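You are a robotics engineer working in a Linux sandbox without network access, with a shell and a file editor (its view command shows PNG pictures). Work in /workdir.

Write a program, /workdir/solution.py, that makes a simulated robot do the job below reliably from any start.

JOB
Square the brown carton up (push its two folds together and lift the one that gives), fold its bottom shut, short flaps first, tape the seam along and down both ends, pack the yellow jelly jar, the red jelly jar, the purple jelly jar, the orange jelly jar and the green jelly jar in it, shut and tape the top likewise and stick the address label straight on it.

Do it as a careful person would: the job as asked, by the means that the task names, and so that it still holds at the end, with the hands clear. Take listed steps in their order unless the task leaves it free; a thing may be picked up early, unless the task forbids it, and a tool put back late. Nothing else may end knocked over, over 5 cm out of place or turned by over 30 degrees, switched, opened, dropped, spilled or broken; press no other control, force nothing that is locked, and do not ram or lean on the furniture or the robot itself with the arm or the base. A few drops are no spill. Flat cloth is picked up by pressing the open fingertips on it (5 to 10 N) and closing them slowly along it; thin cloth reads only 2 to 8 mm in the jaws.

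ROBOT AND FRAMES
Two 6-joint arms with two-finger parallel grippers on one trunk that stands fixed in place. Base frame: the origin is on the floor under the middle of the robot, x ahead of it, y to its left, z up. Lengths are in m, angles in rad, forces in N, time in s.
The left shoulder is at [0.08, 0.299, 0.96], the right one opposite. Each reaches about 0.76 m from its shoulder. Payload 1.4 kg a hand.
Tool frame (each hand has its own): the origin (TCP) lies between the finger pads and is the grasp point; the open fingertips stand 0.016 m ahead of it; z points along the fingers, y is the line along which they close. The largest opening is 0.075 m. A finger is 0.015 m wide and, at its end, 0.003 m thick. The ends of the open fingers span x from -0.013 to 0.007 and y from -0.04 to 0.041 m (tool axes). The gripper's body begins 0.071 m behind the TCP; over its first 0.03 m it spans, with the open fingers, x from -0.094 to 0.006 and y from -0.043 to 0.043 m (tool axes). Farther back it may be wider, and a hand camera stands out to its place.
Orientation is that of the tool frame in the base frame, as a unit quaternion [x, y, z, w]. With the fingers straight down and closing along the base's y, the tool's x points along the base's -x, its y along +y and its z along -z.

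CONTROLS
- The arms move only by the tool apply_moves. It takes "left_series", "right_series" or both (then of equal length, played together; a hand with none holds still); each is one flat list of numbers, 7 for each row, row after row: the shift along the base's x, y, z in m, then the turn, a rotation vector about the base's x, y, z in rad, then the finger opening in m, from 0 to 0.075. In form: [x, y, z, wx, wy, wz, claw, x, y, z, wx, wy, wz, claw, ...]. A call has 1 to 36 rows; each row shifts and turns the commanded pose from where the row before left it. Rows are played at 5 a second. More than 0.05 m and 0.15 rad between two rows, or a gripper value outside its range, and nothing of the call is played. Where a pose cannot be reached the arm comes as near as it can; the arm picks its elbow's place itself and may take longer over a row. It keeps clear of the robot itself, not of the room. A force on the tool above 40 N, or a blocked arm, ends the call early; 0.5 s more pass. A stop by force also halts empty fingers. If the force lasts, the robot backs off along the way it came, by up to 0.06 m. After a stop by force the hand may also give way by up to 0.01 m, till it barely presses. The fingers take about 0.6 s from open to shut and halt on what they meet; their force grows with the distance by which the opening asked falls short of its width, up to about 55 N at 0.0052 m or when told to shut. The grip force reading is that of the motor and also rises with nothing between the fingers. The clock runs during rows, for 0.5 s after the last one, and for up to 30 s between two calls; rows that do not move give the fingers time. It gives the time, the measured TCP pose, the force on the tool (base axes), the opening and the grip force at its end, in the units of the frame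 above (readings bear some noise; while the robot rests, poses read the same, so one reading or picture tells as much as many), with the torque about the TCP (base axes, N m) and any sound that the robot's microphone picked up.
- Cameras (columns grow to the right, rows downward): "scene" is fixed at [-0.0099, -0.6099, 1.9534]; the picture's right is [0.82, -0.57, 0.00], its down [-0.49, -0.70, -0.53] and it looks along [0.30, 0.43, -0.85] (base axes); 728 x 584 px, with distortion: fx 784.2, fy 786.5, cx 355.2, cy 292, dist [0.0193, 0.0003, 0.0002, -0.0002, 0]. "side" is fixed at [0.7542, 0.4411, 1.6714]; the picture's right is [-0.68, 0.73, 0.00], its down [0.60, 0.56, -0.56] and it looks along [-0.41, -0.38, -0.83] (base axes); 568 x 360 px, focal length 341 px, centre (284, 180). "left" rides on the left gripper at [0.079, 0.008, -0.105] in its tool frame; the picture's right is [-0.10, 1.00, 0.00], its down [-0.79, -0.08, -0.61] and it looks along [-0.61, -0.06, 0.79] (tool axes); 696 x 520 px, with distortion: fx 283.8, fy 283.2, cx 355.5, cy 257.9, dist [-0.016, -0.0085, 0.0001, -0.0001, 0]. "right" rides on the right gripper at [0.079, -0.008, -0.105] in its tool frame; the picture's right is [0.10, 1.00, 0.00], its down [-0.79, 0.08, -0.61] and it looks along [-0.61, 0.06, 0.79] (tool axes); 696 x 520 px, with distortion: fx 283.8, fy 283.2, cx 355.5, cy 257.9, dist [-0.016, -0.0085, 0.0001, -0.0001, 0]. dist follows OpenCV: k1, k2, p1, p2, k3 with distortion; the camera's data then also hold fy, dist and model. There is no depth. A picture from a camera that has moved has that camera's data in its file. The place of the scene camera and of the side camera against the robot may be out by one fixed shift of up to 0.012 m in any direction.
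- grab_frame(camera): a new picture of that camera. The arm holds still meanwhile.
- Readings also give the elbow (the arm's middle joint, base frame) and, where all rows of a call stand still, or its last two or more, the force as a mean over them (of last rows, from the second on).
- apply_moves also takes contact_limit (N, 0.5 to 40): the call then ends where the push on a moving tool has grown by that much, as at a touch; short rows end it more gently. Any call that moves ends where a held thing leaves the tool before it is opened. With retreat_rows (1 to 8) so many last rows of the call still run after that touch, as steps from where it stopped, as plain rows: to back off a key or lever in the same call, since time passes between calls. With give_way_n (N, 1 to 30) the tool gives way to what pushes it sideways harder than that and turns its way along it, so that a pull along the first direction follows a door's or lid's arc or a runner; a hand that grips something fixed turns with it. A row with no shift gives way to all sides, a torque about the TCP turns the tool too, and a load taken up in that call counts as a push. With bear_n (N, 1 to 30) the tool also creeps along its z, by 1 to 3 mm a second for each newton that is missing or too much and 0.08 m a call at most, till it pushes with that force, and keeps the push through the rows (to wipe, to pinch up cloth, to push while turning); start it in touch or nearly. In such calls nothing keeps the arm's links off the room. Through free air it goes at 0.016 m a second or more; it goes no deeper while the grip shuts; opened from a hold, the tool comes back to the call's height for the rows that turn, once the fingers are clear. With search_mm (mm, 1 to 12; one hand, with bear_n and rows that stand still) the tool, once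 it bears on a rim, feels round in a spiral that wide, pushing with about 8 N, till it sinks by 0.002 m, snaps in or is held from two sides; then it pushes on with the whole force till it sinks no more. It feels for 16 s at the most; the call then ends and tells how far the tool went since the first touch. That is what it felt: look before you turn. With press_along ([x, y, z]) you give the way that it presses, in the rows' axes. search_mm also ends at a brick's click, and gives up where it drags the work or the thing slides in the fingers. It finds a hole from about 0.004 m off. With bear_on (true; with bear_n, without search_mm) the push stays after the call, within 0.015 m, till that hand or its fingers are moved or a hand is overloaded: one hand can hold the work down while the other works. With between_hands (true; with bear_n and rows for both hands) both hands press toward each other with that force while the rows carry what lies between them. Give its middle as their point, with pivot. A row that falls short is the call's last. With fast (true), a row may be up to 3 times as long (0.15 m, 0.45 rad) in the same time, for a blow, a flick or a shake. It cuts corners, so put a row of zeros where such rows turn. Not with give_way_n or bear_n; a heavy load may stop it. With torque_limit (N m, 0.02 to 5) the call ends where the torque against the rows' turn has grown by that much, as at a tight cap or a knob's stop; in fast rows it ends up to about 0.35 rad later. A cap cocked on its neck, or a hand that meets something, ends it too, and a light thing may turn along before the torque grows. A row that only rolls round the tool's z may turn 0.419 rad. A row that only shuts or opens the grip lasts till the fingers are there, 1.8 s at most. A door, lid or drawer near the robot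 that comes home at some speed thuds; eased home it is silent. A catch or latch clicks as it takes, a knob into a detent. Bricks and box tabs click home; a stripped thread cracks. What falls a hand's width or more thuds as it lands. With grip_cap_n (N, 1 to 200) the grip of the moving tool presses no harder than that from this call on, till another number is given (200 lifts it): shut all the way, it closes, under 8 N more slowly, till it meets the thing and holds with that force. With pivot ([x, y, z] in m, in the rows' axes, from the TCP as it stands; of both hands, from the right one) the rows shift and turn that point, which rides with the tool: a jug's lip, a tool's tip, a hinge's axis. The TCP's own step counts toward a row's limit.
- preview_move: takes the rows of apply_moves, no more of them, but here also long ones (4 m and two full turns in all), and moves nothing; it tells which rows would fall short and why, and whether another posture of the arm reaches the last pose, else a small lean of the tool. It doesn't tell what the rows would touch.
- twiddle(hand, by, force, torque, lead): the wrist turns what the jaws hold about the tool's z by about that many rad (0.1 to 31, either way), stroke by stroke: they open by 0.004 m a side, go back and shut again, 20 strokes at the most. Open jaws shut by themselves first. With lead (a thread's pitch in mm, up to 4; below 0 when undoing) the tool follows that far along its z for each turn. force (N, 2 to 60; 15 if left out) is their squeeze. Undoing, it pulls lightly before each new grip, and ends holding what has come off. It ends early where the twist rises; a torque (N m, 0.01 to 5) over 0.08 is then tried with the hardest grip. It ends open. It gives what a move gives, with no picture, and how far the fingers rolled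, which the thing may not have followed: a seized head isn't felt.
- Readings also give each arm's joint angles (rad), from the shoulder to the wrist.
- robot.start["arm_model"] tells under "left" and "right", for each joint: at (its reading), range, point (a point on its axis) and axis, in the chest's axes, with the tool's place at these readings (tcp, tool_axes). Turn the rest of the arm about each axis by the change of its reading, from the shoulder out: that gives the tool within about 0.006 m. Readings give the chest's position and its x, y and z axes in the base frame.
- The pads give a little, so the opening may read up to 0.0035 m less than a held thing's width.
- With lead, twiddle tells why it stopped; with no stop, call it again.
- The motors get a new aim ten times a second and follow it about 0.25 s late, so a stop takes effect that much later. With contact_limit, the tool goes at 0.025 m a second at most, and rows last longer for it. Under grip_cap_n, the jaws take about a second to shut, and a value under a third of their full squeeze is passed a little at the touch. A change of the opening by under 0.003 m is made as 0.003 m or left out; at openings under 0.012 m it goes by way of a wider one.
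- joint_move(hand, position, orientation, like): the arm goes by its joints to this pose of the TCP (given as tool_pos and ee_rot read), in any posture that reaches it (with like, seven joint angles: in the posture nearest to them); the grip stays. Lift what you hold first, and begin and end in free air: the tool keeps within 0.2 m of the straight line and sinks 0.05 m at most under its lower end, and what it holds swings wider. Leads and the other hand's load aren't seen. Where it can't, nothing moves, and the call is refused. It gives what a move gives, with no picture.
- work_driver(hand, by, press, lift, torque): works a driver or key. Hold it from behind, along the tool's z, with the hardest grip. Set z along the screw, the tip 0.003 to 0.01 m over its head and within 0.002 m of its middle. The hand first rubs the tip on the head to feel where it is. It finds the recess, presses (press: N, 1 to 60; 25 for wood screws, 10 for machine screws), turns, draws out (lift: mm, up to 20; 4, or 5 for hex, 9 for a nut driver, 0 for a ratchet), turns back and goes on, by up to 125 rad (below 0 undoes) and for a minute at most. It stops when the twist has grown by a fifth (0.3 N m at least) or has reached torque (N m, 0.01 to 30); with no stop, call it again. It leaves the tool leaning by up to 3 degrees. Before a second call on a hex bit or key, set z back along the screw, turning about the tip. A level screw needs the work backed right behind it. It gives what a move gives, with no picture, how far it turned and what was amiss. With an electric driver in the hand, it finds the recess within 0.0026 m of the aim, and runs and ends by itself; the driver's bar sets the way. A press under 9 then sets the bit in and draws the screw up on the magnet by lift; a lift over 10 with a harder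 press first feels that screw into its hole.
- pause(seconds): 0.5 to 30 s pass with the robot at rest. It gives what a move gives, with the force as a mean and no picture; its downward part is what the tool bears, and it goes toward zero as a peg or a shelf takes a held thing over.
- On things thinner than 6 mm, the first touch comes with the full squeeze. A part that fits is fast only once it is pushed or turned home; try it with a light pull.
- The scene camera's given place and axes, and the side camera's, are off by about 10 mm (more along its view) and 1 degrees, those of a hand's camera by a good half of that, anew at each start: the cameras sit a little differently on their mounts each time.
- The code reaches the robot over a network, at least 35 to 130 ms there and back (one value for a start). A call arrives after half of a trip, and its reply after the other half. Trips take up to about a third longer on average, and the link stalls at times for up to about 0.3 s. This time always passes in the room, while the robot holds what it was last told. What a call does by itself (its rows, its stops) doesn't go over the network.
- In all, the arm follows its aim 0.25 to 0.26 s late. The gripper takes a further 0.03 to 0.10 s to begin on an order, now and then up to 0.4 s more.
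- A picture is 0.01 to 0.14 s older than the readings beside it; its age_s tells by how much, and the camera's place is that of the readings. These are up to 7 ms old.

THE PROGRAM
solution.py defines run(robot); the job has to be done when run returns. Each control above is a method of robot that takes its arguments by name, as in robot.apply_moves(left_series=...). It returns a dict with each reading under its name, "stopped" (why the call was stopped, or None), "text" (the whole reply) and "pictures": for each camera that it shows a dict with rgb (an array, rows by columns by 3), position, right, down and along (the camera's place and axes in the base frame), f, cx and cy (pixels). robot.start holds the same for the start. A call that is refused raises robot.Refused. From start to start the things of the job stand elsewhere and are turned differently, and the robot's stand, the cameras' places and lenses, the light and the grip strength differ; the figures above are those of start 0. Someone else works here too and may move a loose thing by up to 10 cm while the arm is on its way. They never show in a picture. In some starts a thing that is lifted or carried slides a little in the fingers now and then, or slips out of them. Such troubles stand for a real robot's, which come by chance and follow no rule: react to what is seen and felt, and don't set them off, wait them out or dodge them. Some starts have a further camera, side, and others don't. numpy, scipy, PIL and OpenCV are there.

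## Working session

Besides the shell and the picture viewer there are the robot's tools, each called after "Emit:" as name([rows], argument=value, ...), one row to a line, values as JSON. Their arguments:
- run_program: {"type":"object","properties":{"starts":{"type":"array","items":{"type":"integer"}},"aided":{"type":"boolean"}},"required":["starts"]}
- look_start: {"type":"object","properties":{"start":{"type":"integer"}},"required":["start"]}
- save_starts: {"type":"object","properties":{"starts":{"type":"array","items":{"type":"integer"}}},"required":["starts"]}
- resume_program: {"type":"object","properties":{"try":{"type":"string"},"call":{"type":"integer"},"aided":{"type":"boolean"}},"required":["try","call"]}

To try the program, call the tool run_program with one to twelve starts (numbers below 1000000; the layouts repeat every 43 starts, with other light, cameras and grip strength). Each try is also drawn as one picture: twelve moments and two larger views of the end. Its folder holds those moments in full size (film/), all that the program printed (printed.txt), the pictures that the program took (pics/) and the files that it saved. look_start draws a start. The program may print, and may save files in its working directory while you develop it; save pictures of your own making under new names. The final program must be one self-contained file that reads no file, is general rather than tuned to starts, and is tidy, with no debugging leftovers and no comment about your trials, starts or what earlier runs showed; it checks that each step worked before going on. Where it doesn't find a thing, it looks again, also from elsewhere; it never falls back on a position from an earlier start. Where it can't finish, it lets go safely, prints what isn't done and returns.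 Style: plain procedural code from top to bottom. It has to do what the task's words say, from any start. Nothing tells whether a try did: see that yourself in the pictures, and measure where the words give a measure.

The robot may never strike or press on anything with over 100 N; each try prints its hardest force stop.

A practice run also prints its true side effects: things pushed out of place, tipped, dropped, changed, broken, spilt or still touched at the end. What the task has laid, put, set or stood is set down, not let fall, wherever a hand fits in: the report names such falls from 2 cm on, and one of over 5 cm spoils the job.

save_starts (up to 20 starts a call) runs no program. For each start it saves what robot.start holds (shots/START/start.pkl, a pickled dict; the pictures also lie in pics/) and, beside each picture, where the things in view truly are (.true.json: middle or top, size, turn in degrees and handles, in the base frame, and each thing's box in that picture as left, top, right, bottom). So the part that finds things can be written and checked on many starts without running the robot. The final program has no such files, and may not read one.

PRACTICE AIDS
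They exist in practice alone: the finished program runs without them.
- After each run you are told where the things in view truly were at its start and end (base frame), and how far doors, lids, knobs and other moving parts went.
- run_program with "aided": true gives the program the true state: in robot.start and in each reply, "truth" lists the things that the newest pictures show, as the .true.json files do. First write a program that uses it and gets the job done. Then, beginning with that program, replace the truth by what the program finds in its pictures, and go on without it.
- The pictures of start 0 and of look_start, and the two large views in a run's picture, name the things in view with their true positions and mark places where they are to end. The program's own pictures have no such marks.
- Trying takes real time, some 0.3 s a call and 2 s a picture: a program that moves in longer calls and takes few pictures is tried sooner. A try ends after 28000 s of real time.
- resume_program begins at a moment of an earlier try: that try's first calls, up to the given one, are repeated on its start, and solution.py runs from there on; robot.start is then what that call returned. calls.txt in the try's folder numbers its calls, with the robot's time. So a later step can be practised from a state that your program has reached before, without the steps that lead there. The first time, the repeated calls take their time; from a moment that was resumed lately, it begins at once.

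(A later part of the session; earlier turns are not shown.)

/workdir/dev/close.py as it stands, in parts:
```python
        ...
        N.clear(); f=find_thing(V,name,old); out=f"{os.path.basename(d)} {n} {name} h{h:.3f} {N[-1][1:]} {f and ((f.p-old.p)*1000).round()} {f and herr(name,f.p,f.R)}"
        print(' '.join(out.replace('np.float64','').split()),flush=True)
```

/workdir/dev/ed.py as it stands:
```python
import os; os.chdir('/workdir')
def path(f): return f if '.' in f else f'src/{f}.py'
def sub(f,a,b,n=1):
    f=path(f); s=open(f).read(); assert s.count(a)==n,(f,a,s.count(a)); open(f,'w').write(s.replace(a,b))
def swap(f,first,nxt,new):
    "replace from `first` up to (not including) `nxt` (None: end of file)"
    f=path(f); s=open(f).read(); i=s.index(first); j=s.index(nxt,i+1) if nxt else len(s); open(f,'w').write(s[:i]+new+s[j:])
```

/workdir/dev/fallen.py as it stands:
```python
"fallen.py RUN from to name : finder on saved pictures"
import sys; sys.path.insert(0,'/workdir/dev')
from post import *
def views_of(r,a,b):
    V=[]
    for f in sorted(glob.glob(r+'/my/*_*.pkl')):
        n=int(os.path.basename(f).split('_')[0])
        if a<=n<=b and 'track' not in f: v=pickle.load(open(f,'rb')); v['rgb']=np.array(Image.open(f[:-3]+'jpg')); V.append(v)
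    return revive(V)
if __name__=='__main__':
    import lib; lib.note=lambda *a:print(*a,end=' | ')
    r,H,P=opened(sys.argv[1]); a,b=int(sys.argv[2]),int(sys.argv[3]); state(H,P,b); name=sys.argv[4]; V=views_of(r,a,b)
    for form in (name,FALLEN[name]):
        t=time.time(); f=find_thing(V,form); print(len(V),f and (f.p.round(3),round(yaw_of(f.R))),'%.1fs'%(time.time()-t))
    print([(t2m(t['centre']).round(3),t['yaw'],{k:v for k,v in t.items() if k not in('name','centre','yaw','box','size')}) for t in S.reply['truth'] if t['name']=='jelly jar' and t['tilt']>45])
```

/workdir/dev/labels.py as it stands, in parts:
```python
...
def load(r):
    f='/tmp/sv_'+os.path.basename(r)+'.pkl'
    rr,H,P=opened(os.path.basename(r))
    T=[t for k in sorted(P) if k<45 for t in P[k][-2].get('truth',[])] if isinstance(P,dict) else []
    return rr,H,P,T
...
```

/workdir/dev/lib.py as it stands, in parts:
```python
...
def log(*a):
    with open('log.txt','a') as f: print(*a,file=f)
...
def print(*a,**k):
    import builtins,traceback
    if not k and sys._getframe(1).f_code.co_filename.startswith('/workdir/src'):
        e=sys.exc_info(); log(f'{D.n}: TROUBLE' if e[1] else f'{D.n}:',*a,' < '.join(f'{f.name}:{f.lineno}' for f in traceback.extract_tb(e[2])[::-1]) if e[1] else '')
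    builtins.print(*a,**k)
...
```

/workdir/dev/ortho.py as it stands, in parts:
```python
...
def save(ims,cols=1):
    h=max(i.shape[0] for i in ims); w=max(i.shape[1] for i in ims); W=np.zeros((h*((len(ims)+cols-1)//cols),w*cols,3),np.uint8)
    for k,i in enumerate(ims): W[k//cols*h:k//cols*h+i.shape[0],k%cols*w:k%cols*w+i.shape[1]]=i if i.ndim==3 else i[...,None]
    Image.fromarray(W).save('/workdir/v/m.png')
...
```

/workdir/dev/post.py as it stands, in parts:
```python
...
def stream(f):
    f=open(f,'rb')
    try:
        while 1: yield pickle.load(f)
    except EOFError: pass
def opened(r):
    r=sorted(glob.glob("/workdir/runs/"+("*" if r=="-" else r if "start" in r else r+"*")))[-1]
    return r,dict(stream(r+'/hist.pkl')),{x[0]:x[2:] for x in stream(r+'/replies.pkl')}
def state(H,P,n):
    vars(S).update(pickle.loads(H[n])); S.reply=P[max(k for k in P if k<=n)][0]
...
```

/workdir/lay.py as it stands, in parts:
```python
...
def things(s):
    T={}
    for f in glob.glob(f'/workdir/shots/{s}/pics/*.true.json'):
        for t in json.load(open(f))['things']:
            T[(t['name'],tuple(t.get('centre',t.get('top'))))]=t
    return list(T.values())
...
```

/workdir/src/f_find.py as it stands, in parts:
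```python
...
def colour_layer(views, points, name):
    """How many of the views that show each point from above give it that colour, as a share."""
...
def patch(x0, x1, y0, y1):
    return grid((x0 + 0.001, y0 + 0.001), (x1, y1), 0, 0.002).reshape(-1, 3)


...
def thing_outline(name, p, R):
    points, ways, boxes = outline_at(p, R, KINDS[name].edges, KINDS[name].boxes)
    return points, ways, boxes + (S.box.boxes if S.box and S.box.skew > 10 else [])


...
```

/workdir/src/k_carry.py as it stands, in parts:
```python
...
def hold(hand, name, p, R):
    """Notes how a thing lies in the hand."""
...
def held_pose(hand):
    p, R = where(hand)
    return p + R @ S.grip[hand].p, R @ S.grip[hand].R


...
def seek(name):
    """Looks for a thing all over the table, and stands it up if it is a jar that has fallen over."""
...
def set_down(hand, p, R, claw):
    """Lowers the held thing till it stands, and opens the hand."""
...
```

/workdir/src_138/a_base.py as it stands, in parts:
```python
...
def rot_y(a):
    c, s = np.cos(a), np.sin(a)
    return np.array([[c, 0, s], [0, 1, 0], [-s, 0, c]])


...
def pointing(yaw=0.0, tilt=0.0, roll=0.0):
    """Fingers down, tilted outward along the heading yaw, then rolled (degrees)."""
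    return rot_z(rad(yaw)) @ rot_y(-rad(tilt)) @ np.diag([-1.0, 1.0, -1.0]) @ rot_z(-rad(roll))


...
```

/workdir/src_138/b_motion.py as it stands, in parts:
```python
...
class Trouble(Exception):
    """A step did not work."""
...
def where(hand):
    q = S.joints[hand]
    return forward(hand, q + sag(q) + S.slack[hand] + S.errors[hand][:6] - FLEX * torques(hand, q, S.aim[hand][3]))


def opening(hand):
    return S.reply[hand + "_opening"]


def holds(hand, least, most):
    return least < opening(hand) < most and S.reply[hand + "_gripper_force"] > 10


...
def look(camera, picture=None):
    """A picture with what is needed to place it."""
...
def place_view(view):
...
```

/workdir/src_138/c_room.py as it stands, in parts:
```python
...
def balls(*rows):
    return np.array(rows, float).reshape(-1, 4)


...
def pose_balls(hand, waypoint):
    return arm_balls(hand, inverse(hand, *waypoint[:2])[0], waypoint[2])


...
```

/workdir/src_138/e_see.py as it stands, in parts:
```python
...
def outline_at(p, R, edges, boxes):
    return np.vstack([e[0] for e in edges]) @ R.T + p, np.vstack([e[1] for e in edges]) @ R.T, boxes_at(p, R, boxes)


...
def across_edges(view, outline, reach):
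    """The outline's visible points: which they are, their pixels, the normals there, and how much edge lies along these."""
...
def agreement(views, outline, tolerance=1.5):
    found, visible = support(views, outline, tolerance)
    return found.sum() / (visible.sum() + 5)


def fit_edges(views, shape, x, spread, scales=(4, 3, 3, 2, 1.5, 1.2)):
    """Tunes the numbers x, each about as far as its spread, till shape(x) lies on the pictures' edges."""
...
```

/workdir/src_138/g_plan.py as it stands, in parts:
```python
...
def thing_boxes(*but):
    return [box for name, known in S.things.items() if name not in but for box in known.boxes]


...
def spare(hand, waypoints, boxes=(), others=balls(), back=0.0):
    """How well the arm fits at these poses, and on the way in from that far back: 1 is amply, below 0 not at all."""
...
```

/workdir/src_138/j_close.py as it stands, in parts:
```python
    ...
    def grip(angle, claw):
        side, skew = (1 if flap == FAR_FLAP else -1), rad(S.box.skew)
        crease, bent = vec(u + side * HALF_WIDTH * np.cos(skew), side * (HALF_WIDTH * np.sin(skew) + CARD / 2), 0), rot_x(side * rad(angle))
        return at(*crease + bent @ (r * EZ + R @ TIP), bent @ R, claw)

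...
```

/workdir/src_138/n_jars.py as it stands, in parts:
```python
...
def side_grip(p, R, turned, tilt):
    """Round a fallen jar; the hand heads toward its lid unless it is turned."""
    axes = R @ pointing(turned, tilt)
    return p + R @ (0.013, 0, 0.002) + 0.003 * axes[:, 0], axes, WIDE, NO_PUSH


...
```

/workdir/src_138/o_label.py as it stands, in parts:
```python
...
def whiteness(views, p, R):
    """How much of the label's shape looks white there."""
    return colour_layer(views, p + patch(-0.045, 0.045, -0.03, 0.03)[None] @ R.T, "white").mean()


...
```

View /workdir/v/m.png

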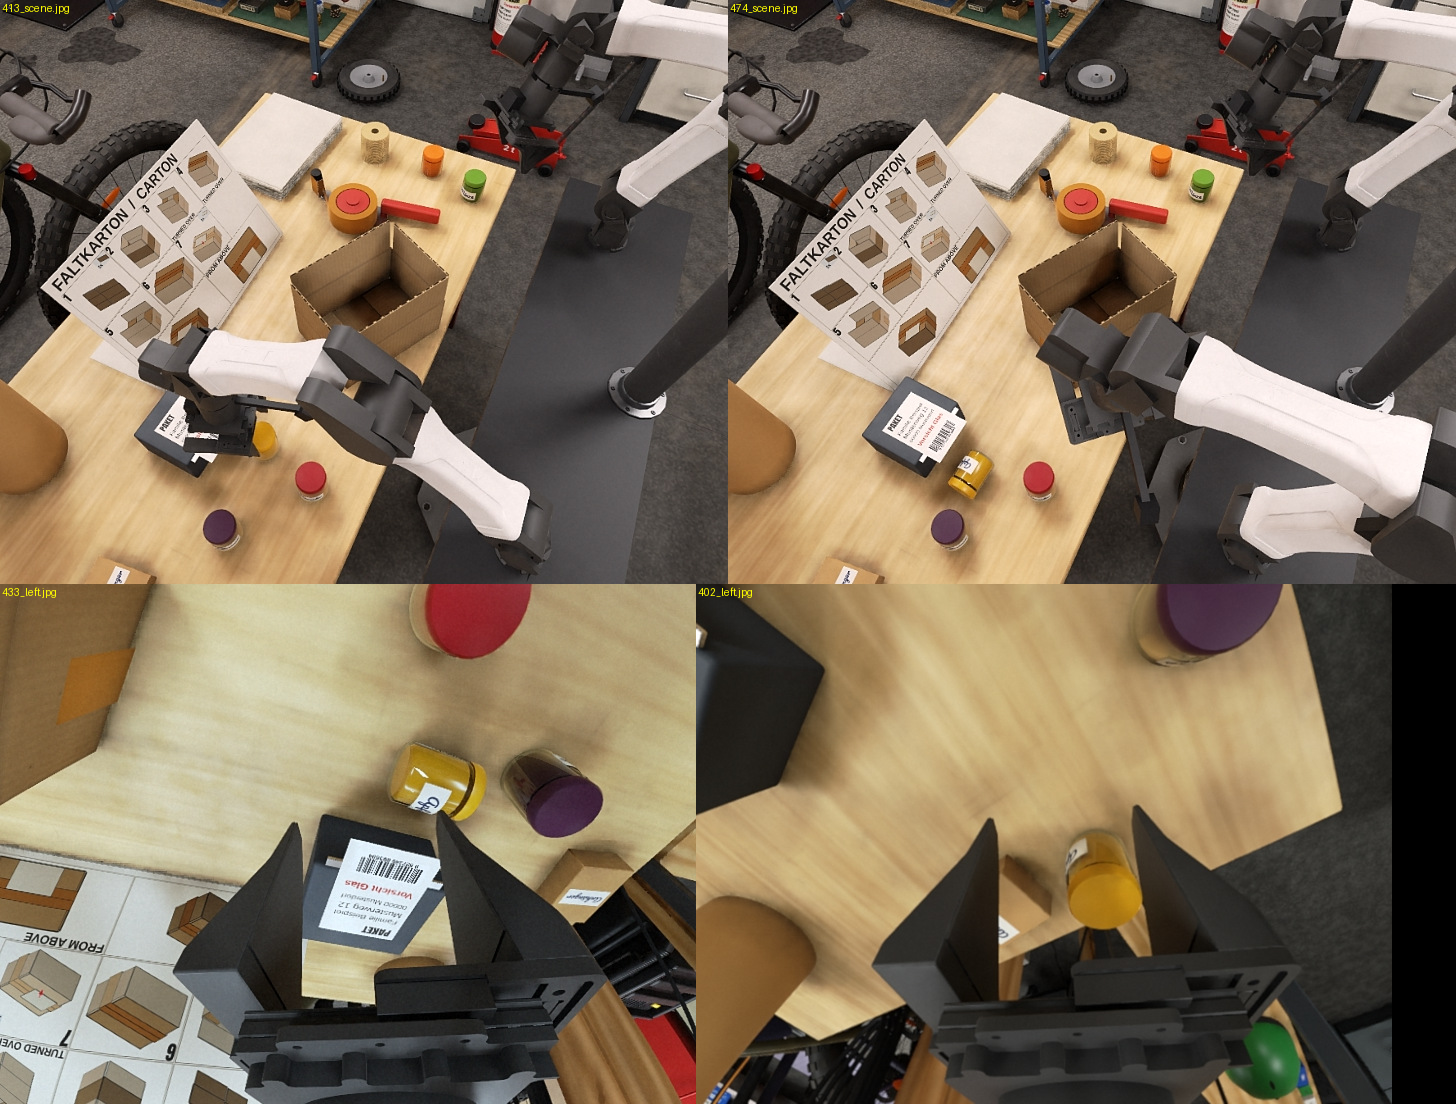

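```bash
cd /workdir && cat > /tmp/e4.py <<'EOF'
import sys; sys.path.insert(0,'dev')
from ed import sub
sub('n_jars', "    return holds(hand, 0.04, 0.053)", "    return holds(hand, 0.04, 0.068)")
sub('n_jars', "    set_down(hand, p, R, 0.07)\n", "    set_down(hand, p, R, min(opening(hand) + 0.022, WIDE))\n")
sub('n_jars', '''    """Round a fallen jar; the hand heads toward its lid unless it is turned."""
    axes = R @ pointing(turned, tilt)
    return p + R @ (0.013, 0, 0.002) + 0.003 * axes[:, 0], axes, WIDE, NO_PUSH
''', '''    """Round a fallen jar, with the hand heading toward its lid or foot; or from end to end, if it is turned across."""
    axes = R @ pointing(turned, tilt)
    return p + R @ (0.013 * (turned % 180 == 0), 0, 0.002) + 0.003 * axes[:, 0], axes, WIDE, NO_PUSH
''')
sub('n_jars', '''    jar = S.things[fallen]
    hold(hand, fallen, jar.p + jar.R[:, 1] * (jar.R[:, 1] @ (where(hand)[0] - jar.p)), jar.R)
''', '''    jar, closing = S.things[fallen], goal[1][:, 1]
    hold(hand, fallen, jar.p + closing * (closing @ (where(hand)[0] - jar.p)), jar.R)
''')
sub('n_jars', '''    options = [(hand, (turned, tilt)) for tilt in (RIGHTING[1], 0, -15, 15, 30, 45) for hand in hands_for(fallen) for turned in (0, 180)]
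''', '''    options = [(hand, (turned + across, tilt)) for across in (0, 90) for tilt in (RIGHTING[1], 0, -15, 15, 30, 45)
               for hand in hands_for(fallen) for turned in (0, 180)]
''')
sub('o_label', '''    if whiteness([look(camera) for camera in CAMERAS], label.p, label.R) > 0.35:
''', '''    views = [look(camera) for camera in CAMERAS]
    if whiteness(views, label.p, label.R) > 0.35 and agreement(views, outline_at(label.p, label.R, [LABEL_EDGES], [FEEDER]), 3) > 0.35:
''')
sub('o_label', '''        raise Trouble("the label is not on the carton")''', '''        S.label_on = False
        raise Trouble("the label is not on the carton")''')
sub('p_job', '''    if not (S.grip[LEFT] or S.label_on):
''', '''    if not (S.grip[LEFT] or S.label_on):
        if S.attempt:
            S.things.pop("feeder", None)
            seek(LABEL)
''')
EOF
python3 /tmp/e4.py; cat > /tmp/t5.py <<'EOF'
import sys; sys.path.insert(0,'/workdir/dev')
from labels import *
import re
rr,H,P=opened('138_start305'); state(H,P,474); jar=S.things.get('fallen yellow') or (state(H,P,475) or S.things['fallen yellow'])
for g in [(t,a) for t in (90,270) for a in (-30,0,-15,15,30,45)]: print(g,round(spare(LEFT,[side_grip(jar.p,jar.R,*g)],thing_boxes('fallen yellow')+S.box.boxes,back=0.05),2),end='; ')
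print()
for r in sorted(glob.glob('/workdir/runs/13[578]_*')):
    t=open(r+'/log.txt').read(); m=re.findall(r'(\d+): thing address',t); w=re.findall(r'(\d+): wiper',t)
    if not m or not w: continue
    rr,H,P=opened(os.path.basename(r)); n=int(m[-1]); state(H,P,n+1); lab=S.things[LABEL]; o=''
    ns=sorted(int(os.path.basename(f)[:-10]) for f in glob.glob(r+'/my/*_scene.pkl'))
    for k in ([x for x in ns if x<n][-1],[x for x in ns if x>n][0],ns[-1]):
        V=[place_view(v) for v in views_of(rr,k-2,k)]
        o+=' | w%.2f e%.2f'%(whiteness(V,lab.p,lab.R),agreement(V,outline_at(lab.p,lab.R,[LABEL_EDGES],[FEEDER]),3))
    ls=sorted(int(os.path.basename(f)[:-9]) for f in glob.glob(r+'/my/*_left.pkl')); V=[place_view(v) for v in views_of(rr,ls[-2],ls[-2])]; state(H,P,ns[-1])
    print(r[-12:],o,' carton %.2f'%whiteness(V, S.box.middle + S.box.axes @ (0, LABEL_LANE, CARD), S.box.axes))
EOF
python3 /tmp/t5.py
```

```text
(90, -30) -17.28; (90, 0) -17.43; (90, -15) -17.29; (90, 15) -17.65; (90, 30) -17.93; (90, 45) -18.22; (270, -30) -12.99; (270, 0) -3.21; (270, -15) -5.03; (270, 15) -1.48; (270, 30) -1.29; (270, 45) -0.34; 
135_start136  | w0.87 e0.94 | w0.01 e0.16 | w0.04 e0.10  carton 0.73
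135_start140  | w0.85 e0.90 | w0.01 e0.16 | w0.09 e0.22  carton 0.72
135_start141  | w0.86 e0.93 | w0.04 e0.14 | w0.06 e0.12  carton 0.71
135_start173  | w0.53 e0.86 | w0.07 e0.10 | w0.05 e0.19  carton 0.68
135_start186  | w0.87 e0.93 | w0.13 e0.23 | w0.15 e0.17  carton 0.71
135_start187  | w0.87 e0.92 | w0.05 e0.14 | w0.10 e0.10  carton 0.73
135_start188  | w0.85 e0.92 | w0.03 e0.11 | w0.05 e0.07  carton 0.72
135_start189  | w0.87 e0.93 | w0.00 e0.21 | w0.07 e0.13  carton 0.76
135_start192  | w0.86 e0.95 | w0.05 e0.12 | w0.07 e0.12  carton 0.70
135_start194  | w0.86 e0.90 | w0.08 e0.18 | w0.06 e0.16  carton 0.73
135_start196  | w0.86 e0.92 | w0.07 e0.15 | w0.09 e0.12  carton 0.72
137_start240  | w0.87 e0.93 | w0.07 e0.18 | w0.08 e0.13  carton 0.71
137_start241  | w0.85 e0.92 | w0.10 e0.17 | w0.07 e0.18  carton 0.71
137_start242  | w0.86 e0.94 | w0.01 e0.19 | w0.05 e0.11  carton 0.70
137_start243  | w0.85 e0.91 | w0.21 e0.08 | w0.28 e0.14  carton 0.74
137_start245  | w0.87 e0.89 | w0.10 e0.07 | w0.06 e0.04  carton 0.70
137_start251  | w0.71 e0.92 | w0.07 e0.19 | w0.07 e0.16  carton 0.71
137_start252  | w0.83 e0.87 | w0.07 e0.21 | w0.08 e0.13  carton 0.72
137_start254  | w0.87 e0.92 | w0.09 e0.18 | w0.07 e0.15  carton 0.67
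137_start256  | w0.88 e0.92 | w0.00 e0.21 | w0.05 e0.15  carton 0.75
137_start257  | w0.72 e0.87 | w0.00 e0.26 | w0.03 e0.12  carton 0.69
138_start193  | w0.87 e0.90 | w0.00 e0.15 | w0.03 e0.29  carton 0.74
138_start252  | w0.83 e0.90 | w0.07 e0.20 | w0.08 e0.14  carton 0.73
138_start301  | w0.86 e0.93 | w0.00 e0.22 | w0.05 e0.13  carton 0.73
138_start303  | w0.86 e0.93 | w0.00 e0.23 | w0.00 e0.16  carton 0.71
138_start304  | w0.85 e0.93 | w0.07 e0.19 | w0.08 e0.14  carton 0.67
138_start306  | w0.85 e0.90 | w0.09 e0.21 | w0.06 e0.16  carton 0.73
138_start311  | w0.85 e0.90 | w0.08 e0.15 | w0.08 e0.09  carton 0.72
138_start314  | w0.87 e0.94 | w0.06 e0.14 | w0.03 e0.21  carton 0.68
138_start319  | w0.85 e0.91 | w0.01 e0.12 | w0.05 e0.09  carton 0.71
```

```bash
cd /workdir && cat > /tmp/e5.py <<'EOF'
import sys; sys.path.insert(0,'dev')
from ed import sub
sub('o_label', '''    views = [look(camera) for camera in CAMERAS]
    if whiteness(views, label.p, label.R) > 0.35 and agreement(views, outline_at(label.p, label.R, [LABEL_EDGES], [FEEDER]), 3) > 0.35:
''', '''    if agreement([look(camera) for camera in CAMERAS], outline_at(label.p, label.R, [LABEL_EDGES], [FEEDER]), 3) > 0.5:
''')
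sub('o_label', '''def whiteness(views, p, R):
    """How much of the label's shape looks white there."""
    return colour_layer(views, p + patch(-0.045, 0.045, -0.03, 0.03)[None] @ R.T, "white").mean()


''', '')
sub('o_label', '''    if whiteness([view], S.box.middle + S.box.axes @ (0, LABEL_LANE, CARD), S.box.axes) < 0.4:
''', '''    spots = S.box.middle + (patch(-0.045, 0.045, -0.03, 0.03) + (0, LABEL_LANE, CARD)) @ S.box.axes.T
    if max(colour_layer([v], spots[None], "white").mean() for v in (view, S.views[-1])) < 0.4:
''')
EOF
python3 /tmp/e5.py; for s in 311 314; do echo == $s; grep -E "gun|down|TROUBLE|STEP|sagged" runs/138_start$s/log.txt | grep -v "in \[" | cut -c1-190; done; echo; sed -n '230,300p' runs/138_start320/log.txt | cut -c1-170 | grep -v "^#"
```

```text
== 311
0: STEP 0 finding the things 0 0
40: STEP 1 squaring the carton up 65 173
112: STEP 2 shutting and taping the bottom 165 294
248: tape gun 0.81 0.75
248: thing tape gun h[-1 2 -1]r[0 3 -1]
259: gun 0.66 [0.6 2.2 0.2 0.6] h[-1 -4 -5]r[-3 -2 0] h[1 -4 -4]r[-1 -2 -1]
294: gun 0.64 [ 1.1 2.9 -1.3 -0.6] h[0 5 8]r[1 1 7] h[3 3 7]r[4 0 2]
319: sagged left 0.04587436228199361
332: down [ 1.4 -1. -0.7] [-0.1 0.9 -2.6] h[3 1 1]r[ 4 4 -16]
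347: STEP 3 turning the carton over 531 827
389: STEP 4 packing the yellow jar 602 906
414: down [ 0.4 1.5 -4. ] [ 1. -1.2 2. ] [-1 3 2]
417: STEP 5 packing the red jar 640 949
444: down [-0.8 -0.4 -6.9] [2. 0.4 1.8] [2 -4 5]
447: STEP 6 packing the purple jar 684 991
472: down [ 0.5 0.9 -1.2] [-2.2 2.7 1.8] [-2 3 3]
475: STEP 7 packing the orange jar 724 1034
499: down [-1.5 0.5 -5.9] [0.6 2.1 2. ] [0 -4 4]
502: STEP 8 packing the green jar 760 1074
533: down [ 0.3 -1.3 -7. ] [-5.2 -4.1 1.8] [-1 -3 4]
536: STEP 9 shutting and taping the top 807 1122
677: tape gun 0.85 0.73
677: thing tape gun h[0 4 -1]r[-1 1 -1]
#681 [1002] take_gun R[0.509 -0.264 0.877] e[0 0 0] r0 F[1 0 0] o0 g41 STOP stopped in row 5 (right hand): the held thing left the tool; the commanded pose
681: TROUBLE shut and tape: a move was stopped (stopped in row 5 (right hand): the held thing left the tool; the commanded pose is now the measured one) play:215 < play:61 < move_both:219 < 
744: tape gun 0.77 0.7
744: thing tape gun h[4 3 -2]r[5 1 -2]
754: gun 0.67 [ 0.1 -5.7 0.1 0. ] h[5 -4 -4]r[5 -1 3] h[-1 -4 -4]r[0 -1 3]
790: gun 0.69 [ 1.2 4.3 -0.9 -1.1] h[-2 3 6]r[1 -3 7] h[2 2 5]r[5 -4 0]
814: sagged left 0.019489328785458778
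821: sagged left 0.042373357865924055
833: down [ 1.2 -1.3 -0.3] [-0.1 0. -3.3] h[3 2 -1]r[ 2 4 -17]
848: STEP 10 sticking the label on 1263 1903
== 314
0: STEP 0 finding the things 0 0
40: STEP 1 squaring the carton up 65 192
56: down [-0.1 -0.1 -3. ] [-0.6 0.5 2.6] [0 -3 1]
108: STEP 2 shutting and taping the bottom 163 308
237: tape gun 0.77 0.62
237: thing tape gun h[0 -1 -1]r[-1 1 -1]
248: gun 0.61 [ 6.6 2.1 -0. 0.9] h[-3 -3 -8]r[-1 -3 -2] h[-1 -3 -4]r[ 2 -3 -24]
276: gun 0.73 [-1.2 0.5 -0. 0.9] h[-1 -2 -4]r[-1 -5 -23] h[-1 -3 -4]r[-1 -5 -18]
327: gun 0.55 [-2.3 -0.8 0.6 1.1] h[-1 0 11]r[ 3 -2 -12] h[-1 1 12]r[2 -2 -1]
369: down [-4. 2. -5.6] [-0.4 0.8 0.6] h[2 0 3]r[3 1 -3]
384: STEP 3 turning the carton over 573 933
419: STEP 4 packing the yellow jar 637 1005
447: down [-0.9 0.3 -5.4] [ 2.2 -1.6 -1.9] [3 3 2]
450: STEP 5 packing the red jar 678 1048
475: down [-0.6 1. -3.4] [ 0.2 -0.9 -1. ] [0 -2 2]
478: STEP 6 packing the purple jar 715 1086
503: down [-0.1 -0.4 -6.3] [ 1.1 -2. 2.9] [2 3 9]
506: STEP 7 packing the orange jar 759 1134
533: down [ 0.5 -0.5 -3.5] [-1.3 -0.6 2.1] [-2 0 3]
536: STEP 8 packing the green jar 799 1175
551: down [ 0.2 -0.6 -3.1] [-3.9 2.1 1.5] [0 2 2]
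596: down [ 0.8 0.3 -5.1] [0.1 0.8 0.9] [-2 0 4]
599: STEP 9 shutting and taping the top 880 1256
743: tape gun 0.77 0.63
743: thing tape gun h[-1 0 -1]r[1 -1 -1]
753: gun 0.72 [ 4.4 1.7 -0.1 1.1] h[-4 -3 -7]r[-2 -2 -2] h[-2 -3 -3]r[ 0 -2 -16]
821: gun 0.71 [-0.4 3.1 0.3 -1.1] h[-4 0 8]r[-3 -2 -3] h[-1 0 7]r[0 -2 -2]
860: TROUBLE shut and tape: a move was stopped (stopped in row 4 (right hand): the held thing left the tool; the commanded pose is now the measured one) play:215 < play:61 < move_both:219 < 
886: STEP 10 sticking the label on 1310 1996

936: thing tape gun h[7 11 6]r[8 9 6]
946: see 0.63 (0.422,0.024) t-0 y-120 s92 [90 90 90 92] | err[-17 4 9] y-2.1 s1 t90 bb90 bt90 ft85 lb90 lt90 rt90
946: gun 0.61 [-0.083 -0.531 -0.519 0.834] h[ 2 -22 -4]r[ 2 -20 -2] h[ 1 -22 -3]r[ 2 -21 -1]
949: roll [124. -1. -39.] h[ 1 -23 -3]r[ 1 -23 -1] err[-17 4 9] y-2.1 s1 t90
950: roll [124. -4. -28.] h[ 2 -22 -2]r[ 2 -22 1] err[-17 4 9] y-2.1 s1 t90 rip
951: roll [124. -2. 2.] h[ 2 -24 -2]r[ 1 -23 1] err[-17 4 9] y-2.1 s1 t90 rip
952: roll [94. -3. 30.] h[ 1 -23 -4]r[ 3 -23 -1] err[-17 4 9] y-2.1 s1 t90
954: roll [87. 4. 23.] h[ 3 -23 -3]r[ 2 -23 -1] err[-17 4 9] y-2.1 s1 t90
955: roll [95. 5. 16.] h[ 1 -23 -4]r[-1 -20 -4] err[-17 4 9] y-2.1 s1 t90 rip
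956: roll [79. 3. 16.] h[ 1 -23 -4]r[-1 -21 -2] err[-17 4 9] y-2.1 s1 t90 rip
957: roll [58. 2. 17.] h[ 0 -24 -5]r[ 0 -19 -5] err[-17 4 9] y-2.1 s1 t90 rip
958: roll [37. 1. 16.] h[ 1 -23 -4]r[ 1 -20 -6] err[-17 4 9] y-2.1 s1 t90 rip
959: roll [15. 2. 17.] h[ 1 -23 -5]r[ 2 -20 -4] err[-17 4 9] y-2.1 s1 t90 rip
960: roll [12. 2. 31.] h[ 6 -21 -4]r[ 7 -18 -4] err[-17 4 9] y-2.1 s1 t90
961: roll [ 63. 3. 117.] h[ 6 -22 -5]r[ 6 -19 -4] err[-17 4 9] y-2.1 s1 t90 snap
980: see 0.69 (0.424,0.024) t-0 y-119 s92 [90 90 90 92] | err[-18 5 9] y-1.7 s1 t90 bb90 bt90 fb90 ft90 lt90 rt90 rw88
980: gun 0.68 [ 0.9 1.3 -0.1 -0.5] h[-17 14 12]r[-16 10 13] h[-16 14 11]r[-15 10 8]
989: roll [-131. 17. -22.] h[-16 14 12]r[-13 7 14] err[-18 5 9] y-1.7 s1 t90
990: roll [-123. 5. -30.] h[-17 13 12]r[-17 4 14] err[-18 5 9] y-1.7 s1 t90 rip
991: roll [-123. -14. -27.] h[-17 11 11]r[-17 1 13] err[-18 5 9] y-1.7 s1 t90
992: roll [-116. -0. 15.] h[-18 11 12]r[-16 4 14] err[-18 5 9] y-1.7 s1 t90
998: roll [-95. 8. 22.] h[-16 13 12]r[-16 5 13] err[-18 5 9] y-1.7 s1 t90
999: roll [-99. 1. 21.] h[-17 13 11]r[-16 7 12] err[-18 5 9] y-1.7 s1 t90 snap, rip
1000: roll [-90. 6. 22.] h[-18 12 13]r[-17 6 12] err[-18 5 9] y-1.7 s1 t90 rip
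1005: roll [-52. 6. 22.] h[-18 12 12]r[-17 8 12] err[-18 5 9] y-1.7 s1 t90 rip
1006: roll [-6. 4. 23.] h[-19 12 11]r[-16 7 12] err[-18 5 9] y-1.7 s1 t90 rip
1007: roll [37. 4. 23.] h[-19 12 11]r[-18 4 12] err[-18 5 9] y-1.7 s1 t90 rip, rip
1008: roll [46. -0. 30.] h[-23 9 10]r[-21 3 10] err[-18 5 9] y-1.7 s1 t90
1009: roll [ -2. 1. 120.] h[-21 10 12]r[-20 1 12] err[-18 5 9] y-1.7 s1 t90 snap
1018: see 0.62 (0.425,0.026) t-0 y-120 s92 [90 90 90 92] | err[-20 5 9] y-1.9 s1 t90 bb90 bt90 fb90 ft90 lt90 rt90 rw88
1018: gun 0.69 [ 0.8 1.2 -0.1 -0.3] h[-17 15 11]r[-15 7 13] h[-16 14 10]r[-14 7 9]
1027: roll [-131. 16. -23.] h[-14 13 12]r[-10 5 14] err[-20 5 9] y-1.9 s1 t90
1028: roll [-121. 2. -32.] h[-16 13 11]r[-13 5 16] err[-20 5 9] y-1.9 s1 t90 rip
1029: roll [-121. -12. -21.] h[-17 11 11]r[-17 1 16] err[-20 5 9] y-1.9 s1 t90
1030: roll [-111. -2. 15.] h[-16 12 12]r[-13 1 14] err[-20 5 9] y-1.9 s1 t90
1036: roll [-98. 6. 21.] h[-16 13 11]r[-15 5 14] err[-20 5 9] y-1.9 s1 t90
1037: roll [-102. 0. 20.] h[-16 13 11]r[-15 7 14] err[-20 5 9] y-1.9 s1 t90 snap, rip
1038: roll [-91. 7. 21.] h[-17 12 12]r[-14 6 13] err[-20 5 9] y-1.9 s1 t90
1043: roll [-48. 4. 21.] h[-16 12 12]r[-15 4 13] err[-20 5 9] y-1.9 s1 t90 rip, rip
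1044: roll [-5. 5. 22.] h[-17 12 11]r[-17 7 14] err[-20 5 9] y-1.9 s1 t90 rip
1045: roll [38. 4. 22.] h[-17 12 11]r[-17 5 13] err[-20 5 9] y-1.9 s1 t90 rip
1046: roll [47. -0. 31.] h[-20 9 10]r[-20 3 14] err[-20 5 9] y-1.9 s1 t90 rip
1047: roll [ -0. 2. 120.] h[-20 10 11]r[-17 4 13] err[-20 5 9] y-1.9 s1 t90 snap
1049: TROUBLE shut and tape: the tape was not laid in one piece tape_left_half:252 < shut_and_tape:122 < persist:63
1067: down [-4.5 2.8 -4.5] [ 0. -0.1 -2.3] h[6 12 7]r[7 10 11]
1074: see 0.65 (0.423,0.024) t-0 y-119 s91 [90 90 90 92] | err[-18 4 9] y-1.7 s-0 t90 bt90 ft90 lt90 rw88
1078: tape gun 0.82 0.66
1078: thing tape gun h[8 12 5]r[10 10 5]
1096: see 0.64 (0.424,0.025) t-0 y-119 s91 [90 90 90 92] | err[-19 5 9] y-1.6 s-0 t90 bb90 bt90 fb90 ft90 lt90 rt90 rw88
1096: gun 0.67 [ 0.1 -1.6 -0. -1.1] h[-11 14 10]r[-11 10 11] h[-13 14 9]r[-13 10 9]
1105: roll [-129. 14. -27.] h[-11 14 10]r[-10 6 11] err[-19 5 9] y-1.6 s-0 t90
1106: roll [-120. 0. -34.] h[-13 13 10]r[-11 5 13] err[-19 5 9] y-1.6 s-0 t90 rip
1107: roll [-123. -12. -23.] h[-14 13 9]r[-10 3 10] err[-19 5 9] y-1.6 s-0 t90
1108: roll [-111. -4. 14.] h[-14 13 11]r[-12 4 11] err[-19 5 9] y-1.6 s-0 t90
1114: roll [-97. 7. 19.] h[-13 13 10]r[-12 4 11] err[-19 5 9] y-1.6 s-0 t90
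1115: roll [-103. 0. 17.] h[-14 13 10]r[-10 7 11] err[-19 5 9] y-1.6 s-0 t90 rip
1116: roll [-94. 8. 18.] h[-13 13 11]r[-11 6 12] err[-19 5 9] y-1.6 s-0 t90
1121: roll [-50. 4. 19.] h[-13 12 10]r[-12 6 11] err[-19 5 9] y-1.6 s-0 t90 rip, rip
1122: roll [-7. 3. 19.] h[-14 12 10]r[-12 5 10] err[-19 5 9] y-1.6 s-0 t90 rip
1123: roll [38. 5. 20.] h[-16 12 10]r[-13 4 10] err[-19 5 9] y-1.6 s-0 t90 rip
1124: roll [45. 4. 33.] h[-18 9 9]r[-16 3 9] err[-19 5 9] y-1.6 s-0 t90 rip
1125: roll [ -3. 6. 121.] h[-18 11 10]r[-14 4 10] err[-19 5 9] y-1.6 s-0 t90 snap
1146: down [-1.6 0. -1.1] [ 0. -0.6 -2.2] h[8 12 7]r[9 9 -2]
1153: see 0.63 (0.423,0.024) t-0 y-119 s91 [90 90 90 90] | err[-18 5 9] y-1.3 s-1 t90 bt90 ft90 lt90 rt90 rw88
1157: tape left [48. 48. 47. 48. 47. 49. 37. 35.]
1161: tape right [48. 48. 47. 48. 47. 48. 32. 34.]
1161: STEP 10 sticking the label on 1633 2395
1165: see 0.61 (0.424,0.024) t-0 y-119 s91 [90 90 90 90] | err[-18 5 9] y-1.3 s-1 t90 bt90 ft90 lt90 rt90 rw88
1173: see 0.60 (0.479,-0.032) t-0 y-157 s91 [90 90 90 90] | err[-14 -6 9] y0.4 s-1 t90 bt90 fb90 ft90 rt90 rw88
1174: TROUBLE stick label: a place is out of the left arm's reach reachable:111 < travel:107 < approach:88 < take_label:43 < stick_label:154 < persist:63
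1184: see 0.61 (0.479,-0.032) t-0 y-157 s91 [90 90 90 90] | err[-14 -6 9] y0.3 s-0 t90 bt90 fb90 ft90 rt90 rw88
```

```bash
cd /workdir && cat > /tmp/g.py <<'EOF'
import re,glob
import numpy as np
rows=[]
for r in sorted(glob.glob('/workdir/runs/13[34578]_*')):
    for l in open(r+'/log.txt'):
        m=re.match(r'(\d+): gun ([\d.]+) \[(.*?)\] h\[(.*?)\]r\[(.*?)\] h\[(.*?)\]r\[(.*?)\]',l)
        if m:
            f=lambda s:[float(x) for x in s.split()]
            rows.append((r[-12:],int(m[1]),float(m[2]),f(m[3])[0],f(m[5]),f(m[7])))
print(len(rows))
b=np.array([x[4][2] for x in rows]); a=np.array([x[5][2] for x in rows]); print('rms before/after',b.std().round(1),a.std().round(1),b.mean().round(1),a.mean().round(1))
for x in rows:
    if abs(x[3])>2.5 or abs(x[5][2])>9: print(x[0][:3],x[0][9:],x[1],x[2],'ang',x[3],'z',x[4][2],'->',x[5][2])
EOF
python3 /tmp/g.py; sed -n '/^84[0-9]/,/STEP 10/p' runs/138_start314/log.txt | cut -c1-330
```

```text
274
rms before/after 5.7 6.4 0.6 -1.2
134 130 294 0.59 ang 4.4 z 13.0 -> -2.0
134 135 676 0.59 ang 3.4 z 12.0 -> 0.0
134 136 261 0.71 ang 3.3 z 0.0 -> -11.0
134 136 284 0.73 ang 2.5 z -11.0 -> -20.0
134 136 803 0.74 ang 5.7 z 10.0 -> -9.0
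134 136 824 0.7 ang 1.9 z -8.0 -> -15.0
134 136 992 0.75 ang 2.6 z 0.0 -> -9.0
134 136 1084 0.75 ang 6.1 z 12.0 -> -10.0
134 136 1209 0.76 ang 2.0 z -2.0 -> -10.0
134 136 1281 0.76 ang 2.6 z 1.0 -> -8.0
134 136 1305 0.73 ang 2.1 z -7.0 -> -14.0
134 136 1399 0.73 ang 2.7 z 0.0 -> -10.0
134 137 236 0.61 ang -4.5 z -2.0 -> 11.0
134 137 276 0.53 ang 3.3 z 14.0 -> 1.0
134 138 780 0.58 ang 5.8 z 21.0 -> -2.0
134 140 1049 0.54 ang 2.8 z 3.0 -> -6.0
135 136 252 0.74 ang 5.8 z 10.0 -> -10.0
135 136 785 0.75 ang 2.9 z -1.0 -> -11.0
135 136 819 0.55 ang 4.3 z 20.0 -> 3.0
135 173 404 0.55 ang 3.3 z 13.0 -> 0.0
135 186 266 0.59 ang 2.9 z -2.0 -> -11.0
135 186 302 0.7 ang -2.6 z -8.0 -> 3.0
135 186 714 0.44 ang 3.0 z -4.0 -> -14.0
135 189 765 0.55 ang -4.8 z 1.0 -> 15.0
135 189 797 0.44 ang 5.4 z 16.0 -> -1.0
135 189 843 0.7 ang 3.5 z 9.0 -> -3.0
135 192 898 0.58 ang 4.5 z 3.0 -> -13.0
135 196 702 0.58 ang 3.4 z 10.0 -> 1.0
137 241 713 0.58 ang 3.8 z -1.0 -> -14.0
137 242 974 0.49 ang 3.4 z 10.0 -> -3.0
137 243 383 0.41 ang -3.1 z -2.0 -> 9.0
137 243 901 0.58 ang -2.8 z -1.0 -> 8.0
137 245 762 0.59 ang 2.9 z 8.0 -> -3.0
137 252 482 0.56 ang 2.7 z 6.0 -> -3.0
137 257 283 0.48 ang 13.3 z 1.0 -> -48.0
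137 257 310 0.42 ang 1.7 z -51.0 -> -56.0
138 314 248 0.61 ang 6.6 z -2.0 -> -24.0
138 314 276 0.73 ang -1.2 z -23.0 -> -18.0
138 314 753 0.72 ang 4.4 z -2.0 -> -16.0
138 320 449 0.64 ang -0.1 z 12.0 -> 12.0
843: roll [-42. 2. 15.] h[-1 0 8]r[-1 -1 -3] err[-3 0 4] y-0.6 s1 t90 rip
844: roll [-1. 3. 16.] h[-3 0 8]r[-2 -1 -1] err[-3 0 4] y-0.6 s1 t90 rip, rip
845: roll [41. 1. 17.] h[-4 -1 8]r[-2 0 0] err[-3 0 4] y-0.6 s1 t90 rip
846: roll [52. -3. 29.] h[-3 0 8]r[0 -1 -2] err[-3 0 4] y-0.6 s1 t90
847: roll [ 2. -1. 114.] h[-3 1 9]r[-4 0 -1] err[-3 0 4] y-0.6 s1 t90 snap
#860 apply_moves stopped in row 4 (right hand): the held thing left the tool; the commanded pose is now the measured one
#860 [1282] travel R[0.492 -0.43 0.848] e[0 0 0] r0 F[-1 1 -2] o0 g43 STOP stopped in row 4 (right hand): the held thing left the tool; the commanded pose
860: TROUBLE shut and tape: a move was stopped (stopped in row 4 (right hand): the held thing left the tool; the commanded pose is now the measured one) play:215 < play:61 < move_both:219 < move:227 < travel:110 < put_gun_back:72 < shut_and_tape:125 < persist:63
873: see 0.62 (0.422,-0.068) t-0 y-119 s92 [90 90 90 90] | err[-2 0 4] y-0.7 s0 t90 bb90 bt90 fb90 ft90 lt90 rt90 rw88
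878: see 0.59 (0.421,-0.068) t-0 y-118 s92 [90 90 90 90] | err[-1 -1 4] y-0.6 s0 t90 bb90 bt90 fb90 ft90 lt90 rt90 rw88
882: tape left [38. 32. 39. 39. 39. 38. 38. 37.]
886: tape right [38. 42. 42. 41. 41. 53. 35. 38.]
886: STEP 10 sticking the label on 1310 1996
```

```bash
cd /workdir && cat >> /tmp/g.py <<'EOF'
print()
import pickle,sys
sys.path.insert(0,'/workdir/dev')
from post import *
hand=[];cache={}
for x in rows:
    k=x[0]
    if k not in cache: cache={k:dict(stream(glob.glob('/workdir/runs/*'+k)[0]+'/hist.pkl'))}
    g=pickle.loads(cache[k][x[1]])['grip']; hand.append('left' if g['left'] else 'right')
hand=np.array(hand); ang=np.array([x[3] for x in rows]); ok=(abs(ang)<9)&(abs(b)<40)&np.array(['138_start320'!=x[0] for x in rows])
for h in ('right','left'):
    m=ok&(hand==h); print(h,m.sum(),'mean b',b[m].mean().round(1),'mean ang',ang[m].mean().round(1),[(k,np.sqrt(((b+k*(a-b))[m]**2).mean()).round(1),int((abs(b+k*(a-b))[m]>9).sum())) for k in (0,0.3,0.5,0.7,1)])
    print(' ',[(int(p),int(q)) for p,q in zip(b[m],a[m]) if max(abs(p),abs(q))>9])
EOF
python3 /tmp/g.py | tail -4 | sed 's/np.float64//g'
```

```text
138 314 276 0.73 ang -1.2 z -23.0 -> -18.0
138 314 753 0.72 ang 4.4 z -2.0 -> -16.0
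138 320 449 0.64 ang -0.1 z 12.0 -> 12.0
Traceback (most recent call last):
  File "/tmp/g.py", line 21, in <module>
    if k not in cache: cache={k:dict(stream(glob.glob('/workdir/runs/*'+k)[0]+'/hist.pkl'))}
                                            ~~~~~~~~~~~~~~~~~~~~~~~~~~~~~~^^^
IndexError: list index out of range
```

```bash
cd /workdir && sed -i 's/rows.append((r\[-12:\]/rows.append((r.split("\/")[-1]/' /tmp/g.py && python3 /tmp/g.py | tail -4 | sed 's/np.float64//g'
```

```text
right 157 mean b 0.0 mean ang 0.5 [(0, (4.1), 9), (0.3, (3.7), 5), (0.5, (3.9), 5), (0.7, (4.5), 9), (1, (5.7), 18)]
  [(13, -2), (12, 0), (0, -11), (-11, -20), (10, -9), (-8, -15), (12, -10), (-2, -10), (-7, -14), (0, -10), (-2, 11), (10, -10), (-1, -11), (-2, -11), (-4, -14), (1, 15), (16, -1), (3, -13), (10, 1), (-1, -14), (-2, -24), (-23, -18), (-2, -16)]
left 109 mean b 1.4 mean ang 0.4 [(0, (5.4), 8), (0.3, (4.0), 4), (0.5, (3.1), 2), (0.7, (2.5), 0), (1, (2.2), 0)]
  [(14, 1), (21, -2), (20, 3), (13, 0), (-12, -2), (10, -3), (10, 3), (-12, -1)]
```

```bash
cd /workdir && cat > /tmp/g2.py <<'EOF'
import sys,re; sys.path.insert(0,'/workdir/dev')
from fallen import *
import lib
out=[]
for r in sorted(glob.glob('/workdir/runs/13[578]_*'))[int(sys.argv[1])::2]:
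    if '320' in r: continue
    rr,H,P=opened(os.path.basename(r))
    for m in re.finditer(r'(\d+): gun ([\d.]+) \[(.*?)\] h\[(.*?)\]r\[(.*?)\] h\[(.*?)\]r\[(.*?)\]',open(r+'/log.txt').read()):
        n=int(m[1]); state(H,P,n-1)
        if not S.grip[RIGHT]: continue
        b=float(m[5].split()[2]); hand=RIGHT
        (p,R),place=held_pose(hand),where(hand)[0]; S.held[hand]=balls()
        def settled(x):
            Q = R @ rot_y(rad(x[0])) @ R.T
            return place + Q @ (p - place) + R @ x[1:], Q @ R
        V={v['hand']:v for v in views_of(rr,n-2,n)}
        if len(V)<3: continue
        for h,v in V.items():
            v['arms']=np.vstack([pose_balls(k,(*where(k),opening(k))) for k in HANDS if k!=h]); place_view(v)
        row=[b]
        for cams in ((LEFT,SCENE),(SCENE,),(LEFT,),(RIGHT,),(RIGHT,SCENE),(RIGHT,LEFT,SCENE)):
            fits=[fit_edges([V[c] for c in cams],lambda x:thing_outline(GUN,*settled(x)),[a,0,0,0],[3,0.004,0.002,0.002]) for a in range(-9,10,3)]
            x,sc=max(((x,s-0.0004*x[0]**2) for x,s in fits),key=lambda f:f[1])
            row+=[b+((settled(x*(sc>0.45))[0]-p)@R)[2]*1000,sc,across_edges(V[cams[0]],thing_outline(GUN,p,R),2)[0].size]
        out.append(row)
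np.save(f'/tmp/g2_{sys.argv[1]}.npy',np.array(out))
EOF
(python3 /tmp/g2.py 0 & python3 /tmp/g2.py 1; wait); python3 -c "
import numpy as np
A=np.vstack([np.load(f'/tmp/g2_{k}.npy') for k in (0,1)]); A=A[abs(A[:,0])<30]; print(len(A),'none',A[:,0].std().round(1))
for k,n in enumerate(['L+S','S','L','R','R+S','all']):
    e=A[:,1+3*k]; print(n,'rms',np.sqrt((e**2).mean()).round(1),'med',np.median(abs(e)).round(1),'>9:',(abs(e)>9).sum(),'score',np.percentile(A[:,2+3*k],[5,50]).round(2),'pts',np.percentile(A[:,3+3*k],[5,50]))
print(A[abs(A[:,0])>7][:,[0,1,4,7,10,13,16]].round())"
```

```text
68 none 4.2
L+S rms 5.8 med 2.0 >9: 9 score [0.43 0.6 ] pts [0. 0.]
S rms 5.8 med 2.0 >9: 9 score [0.43 0.62] pts [22.7 79.5]
L rms 4.3 med 1.0 >9: 4 score [0. 0.] pts [0. 0.]
R rms 5.5 med 4.3 >9: 3 score [0.42 0.53] pts [18.  30.5]
R+S rms 3.8 med 2.0 >9: 2 score [0.39 0.58] pts [18.  30.5]
all rms 3.9 med 2.0 >9: 2 score [0.39 0.58] pts [18.  30.5]
[[ 10. -10. -10.  10.   1.   1.   1.]
 [ 16.  16.  16.  16.  16.  16.  16.]
 [ 10.   0.   0.  10.   9.   5.   5.]
 [-23. -17. -17. -23.  -2.  -5.  -5.]]
```

```bash
cd /workdir && sed -i 's/if not S.grip\[RIGHT\]: continue/if not S.grip[LEFT]: continue/; s/hand=RIGHT/hand=LEFT/; s/for cams in ((LEFT,SCENE),(SCENE,),(LEFT,),(RIGHT,),(RIGHT,SCENE),(RIGHT,LEFT,SCENE))/for cams in ((RIGHT,SCENE),(LEFT,RIGHT,SCENE))/' /tmp/g2.py; (python3 /tmp/g2.py 0 & python3 /tmp/g2.py 1; wait); python3 -c "
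import numpy as np
A=np.vstack([np.load(f'/tmp/g2_{k}.npy') for k in (0,1)]); A=A[abs(A[:,0])<30]; print(len(A),'none',A[:,0].std().round(1))
for k,n in enumerate(['R+S','all']):
    e=A[:,1+3*k]; print(n,'rms',np.sqrt((e**2).mean()).round(1),'med',np.median(abs(e)).round(1),'>9:',(abs(e)>9).sum(),'score',np.percentile(A[:,2+3*k],[5,50]).round(2),'pts',np.percentile(A[:,3+3*k],[5,50]))
print(A[abs(A[:,0])>7][:,[0,1,4]].round())"
```

```text
68 none 5.3
R+S rms 2.0 med 1.5 >9: 0 score [0.49 0.66] pts [18.35 22.  ]
all rms 3.4 med 1.6 >9: 3 score [0.39 0.54] pts [11.4 21.5]
[[ 20.   2.   3.]
 [ -8.   3.  -8.]
 [-12.  -2. -12.]
 [ 10.   4.  10.]
 [ 13.  -0.   0.]
 [  9.  -3.  -3.]
 [ 10.  -3.  10.]
 [  8.  -3.  -3.]
 [ -8.  -3.  -2.]
 [-12.  -1.  -0.]]
```

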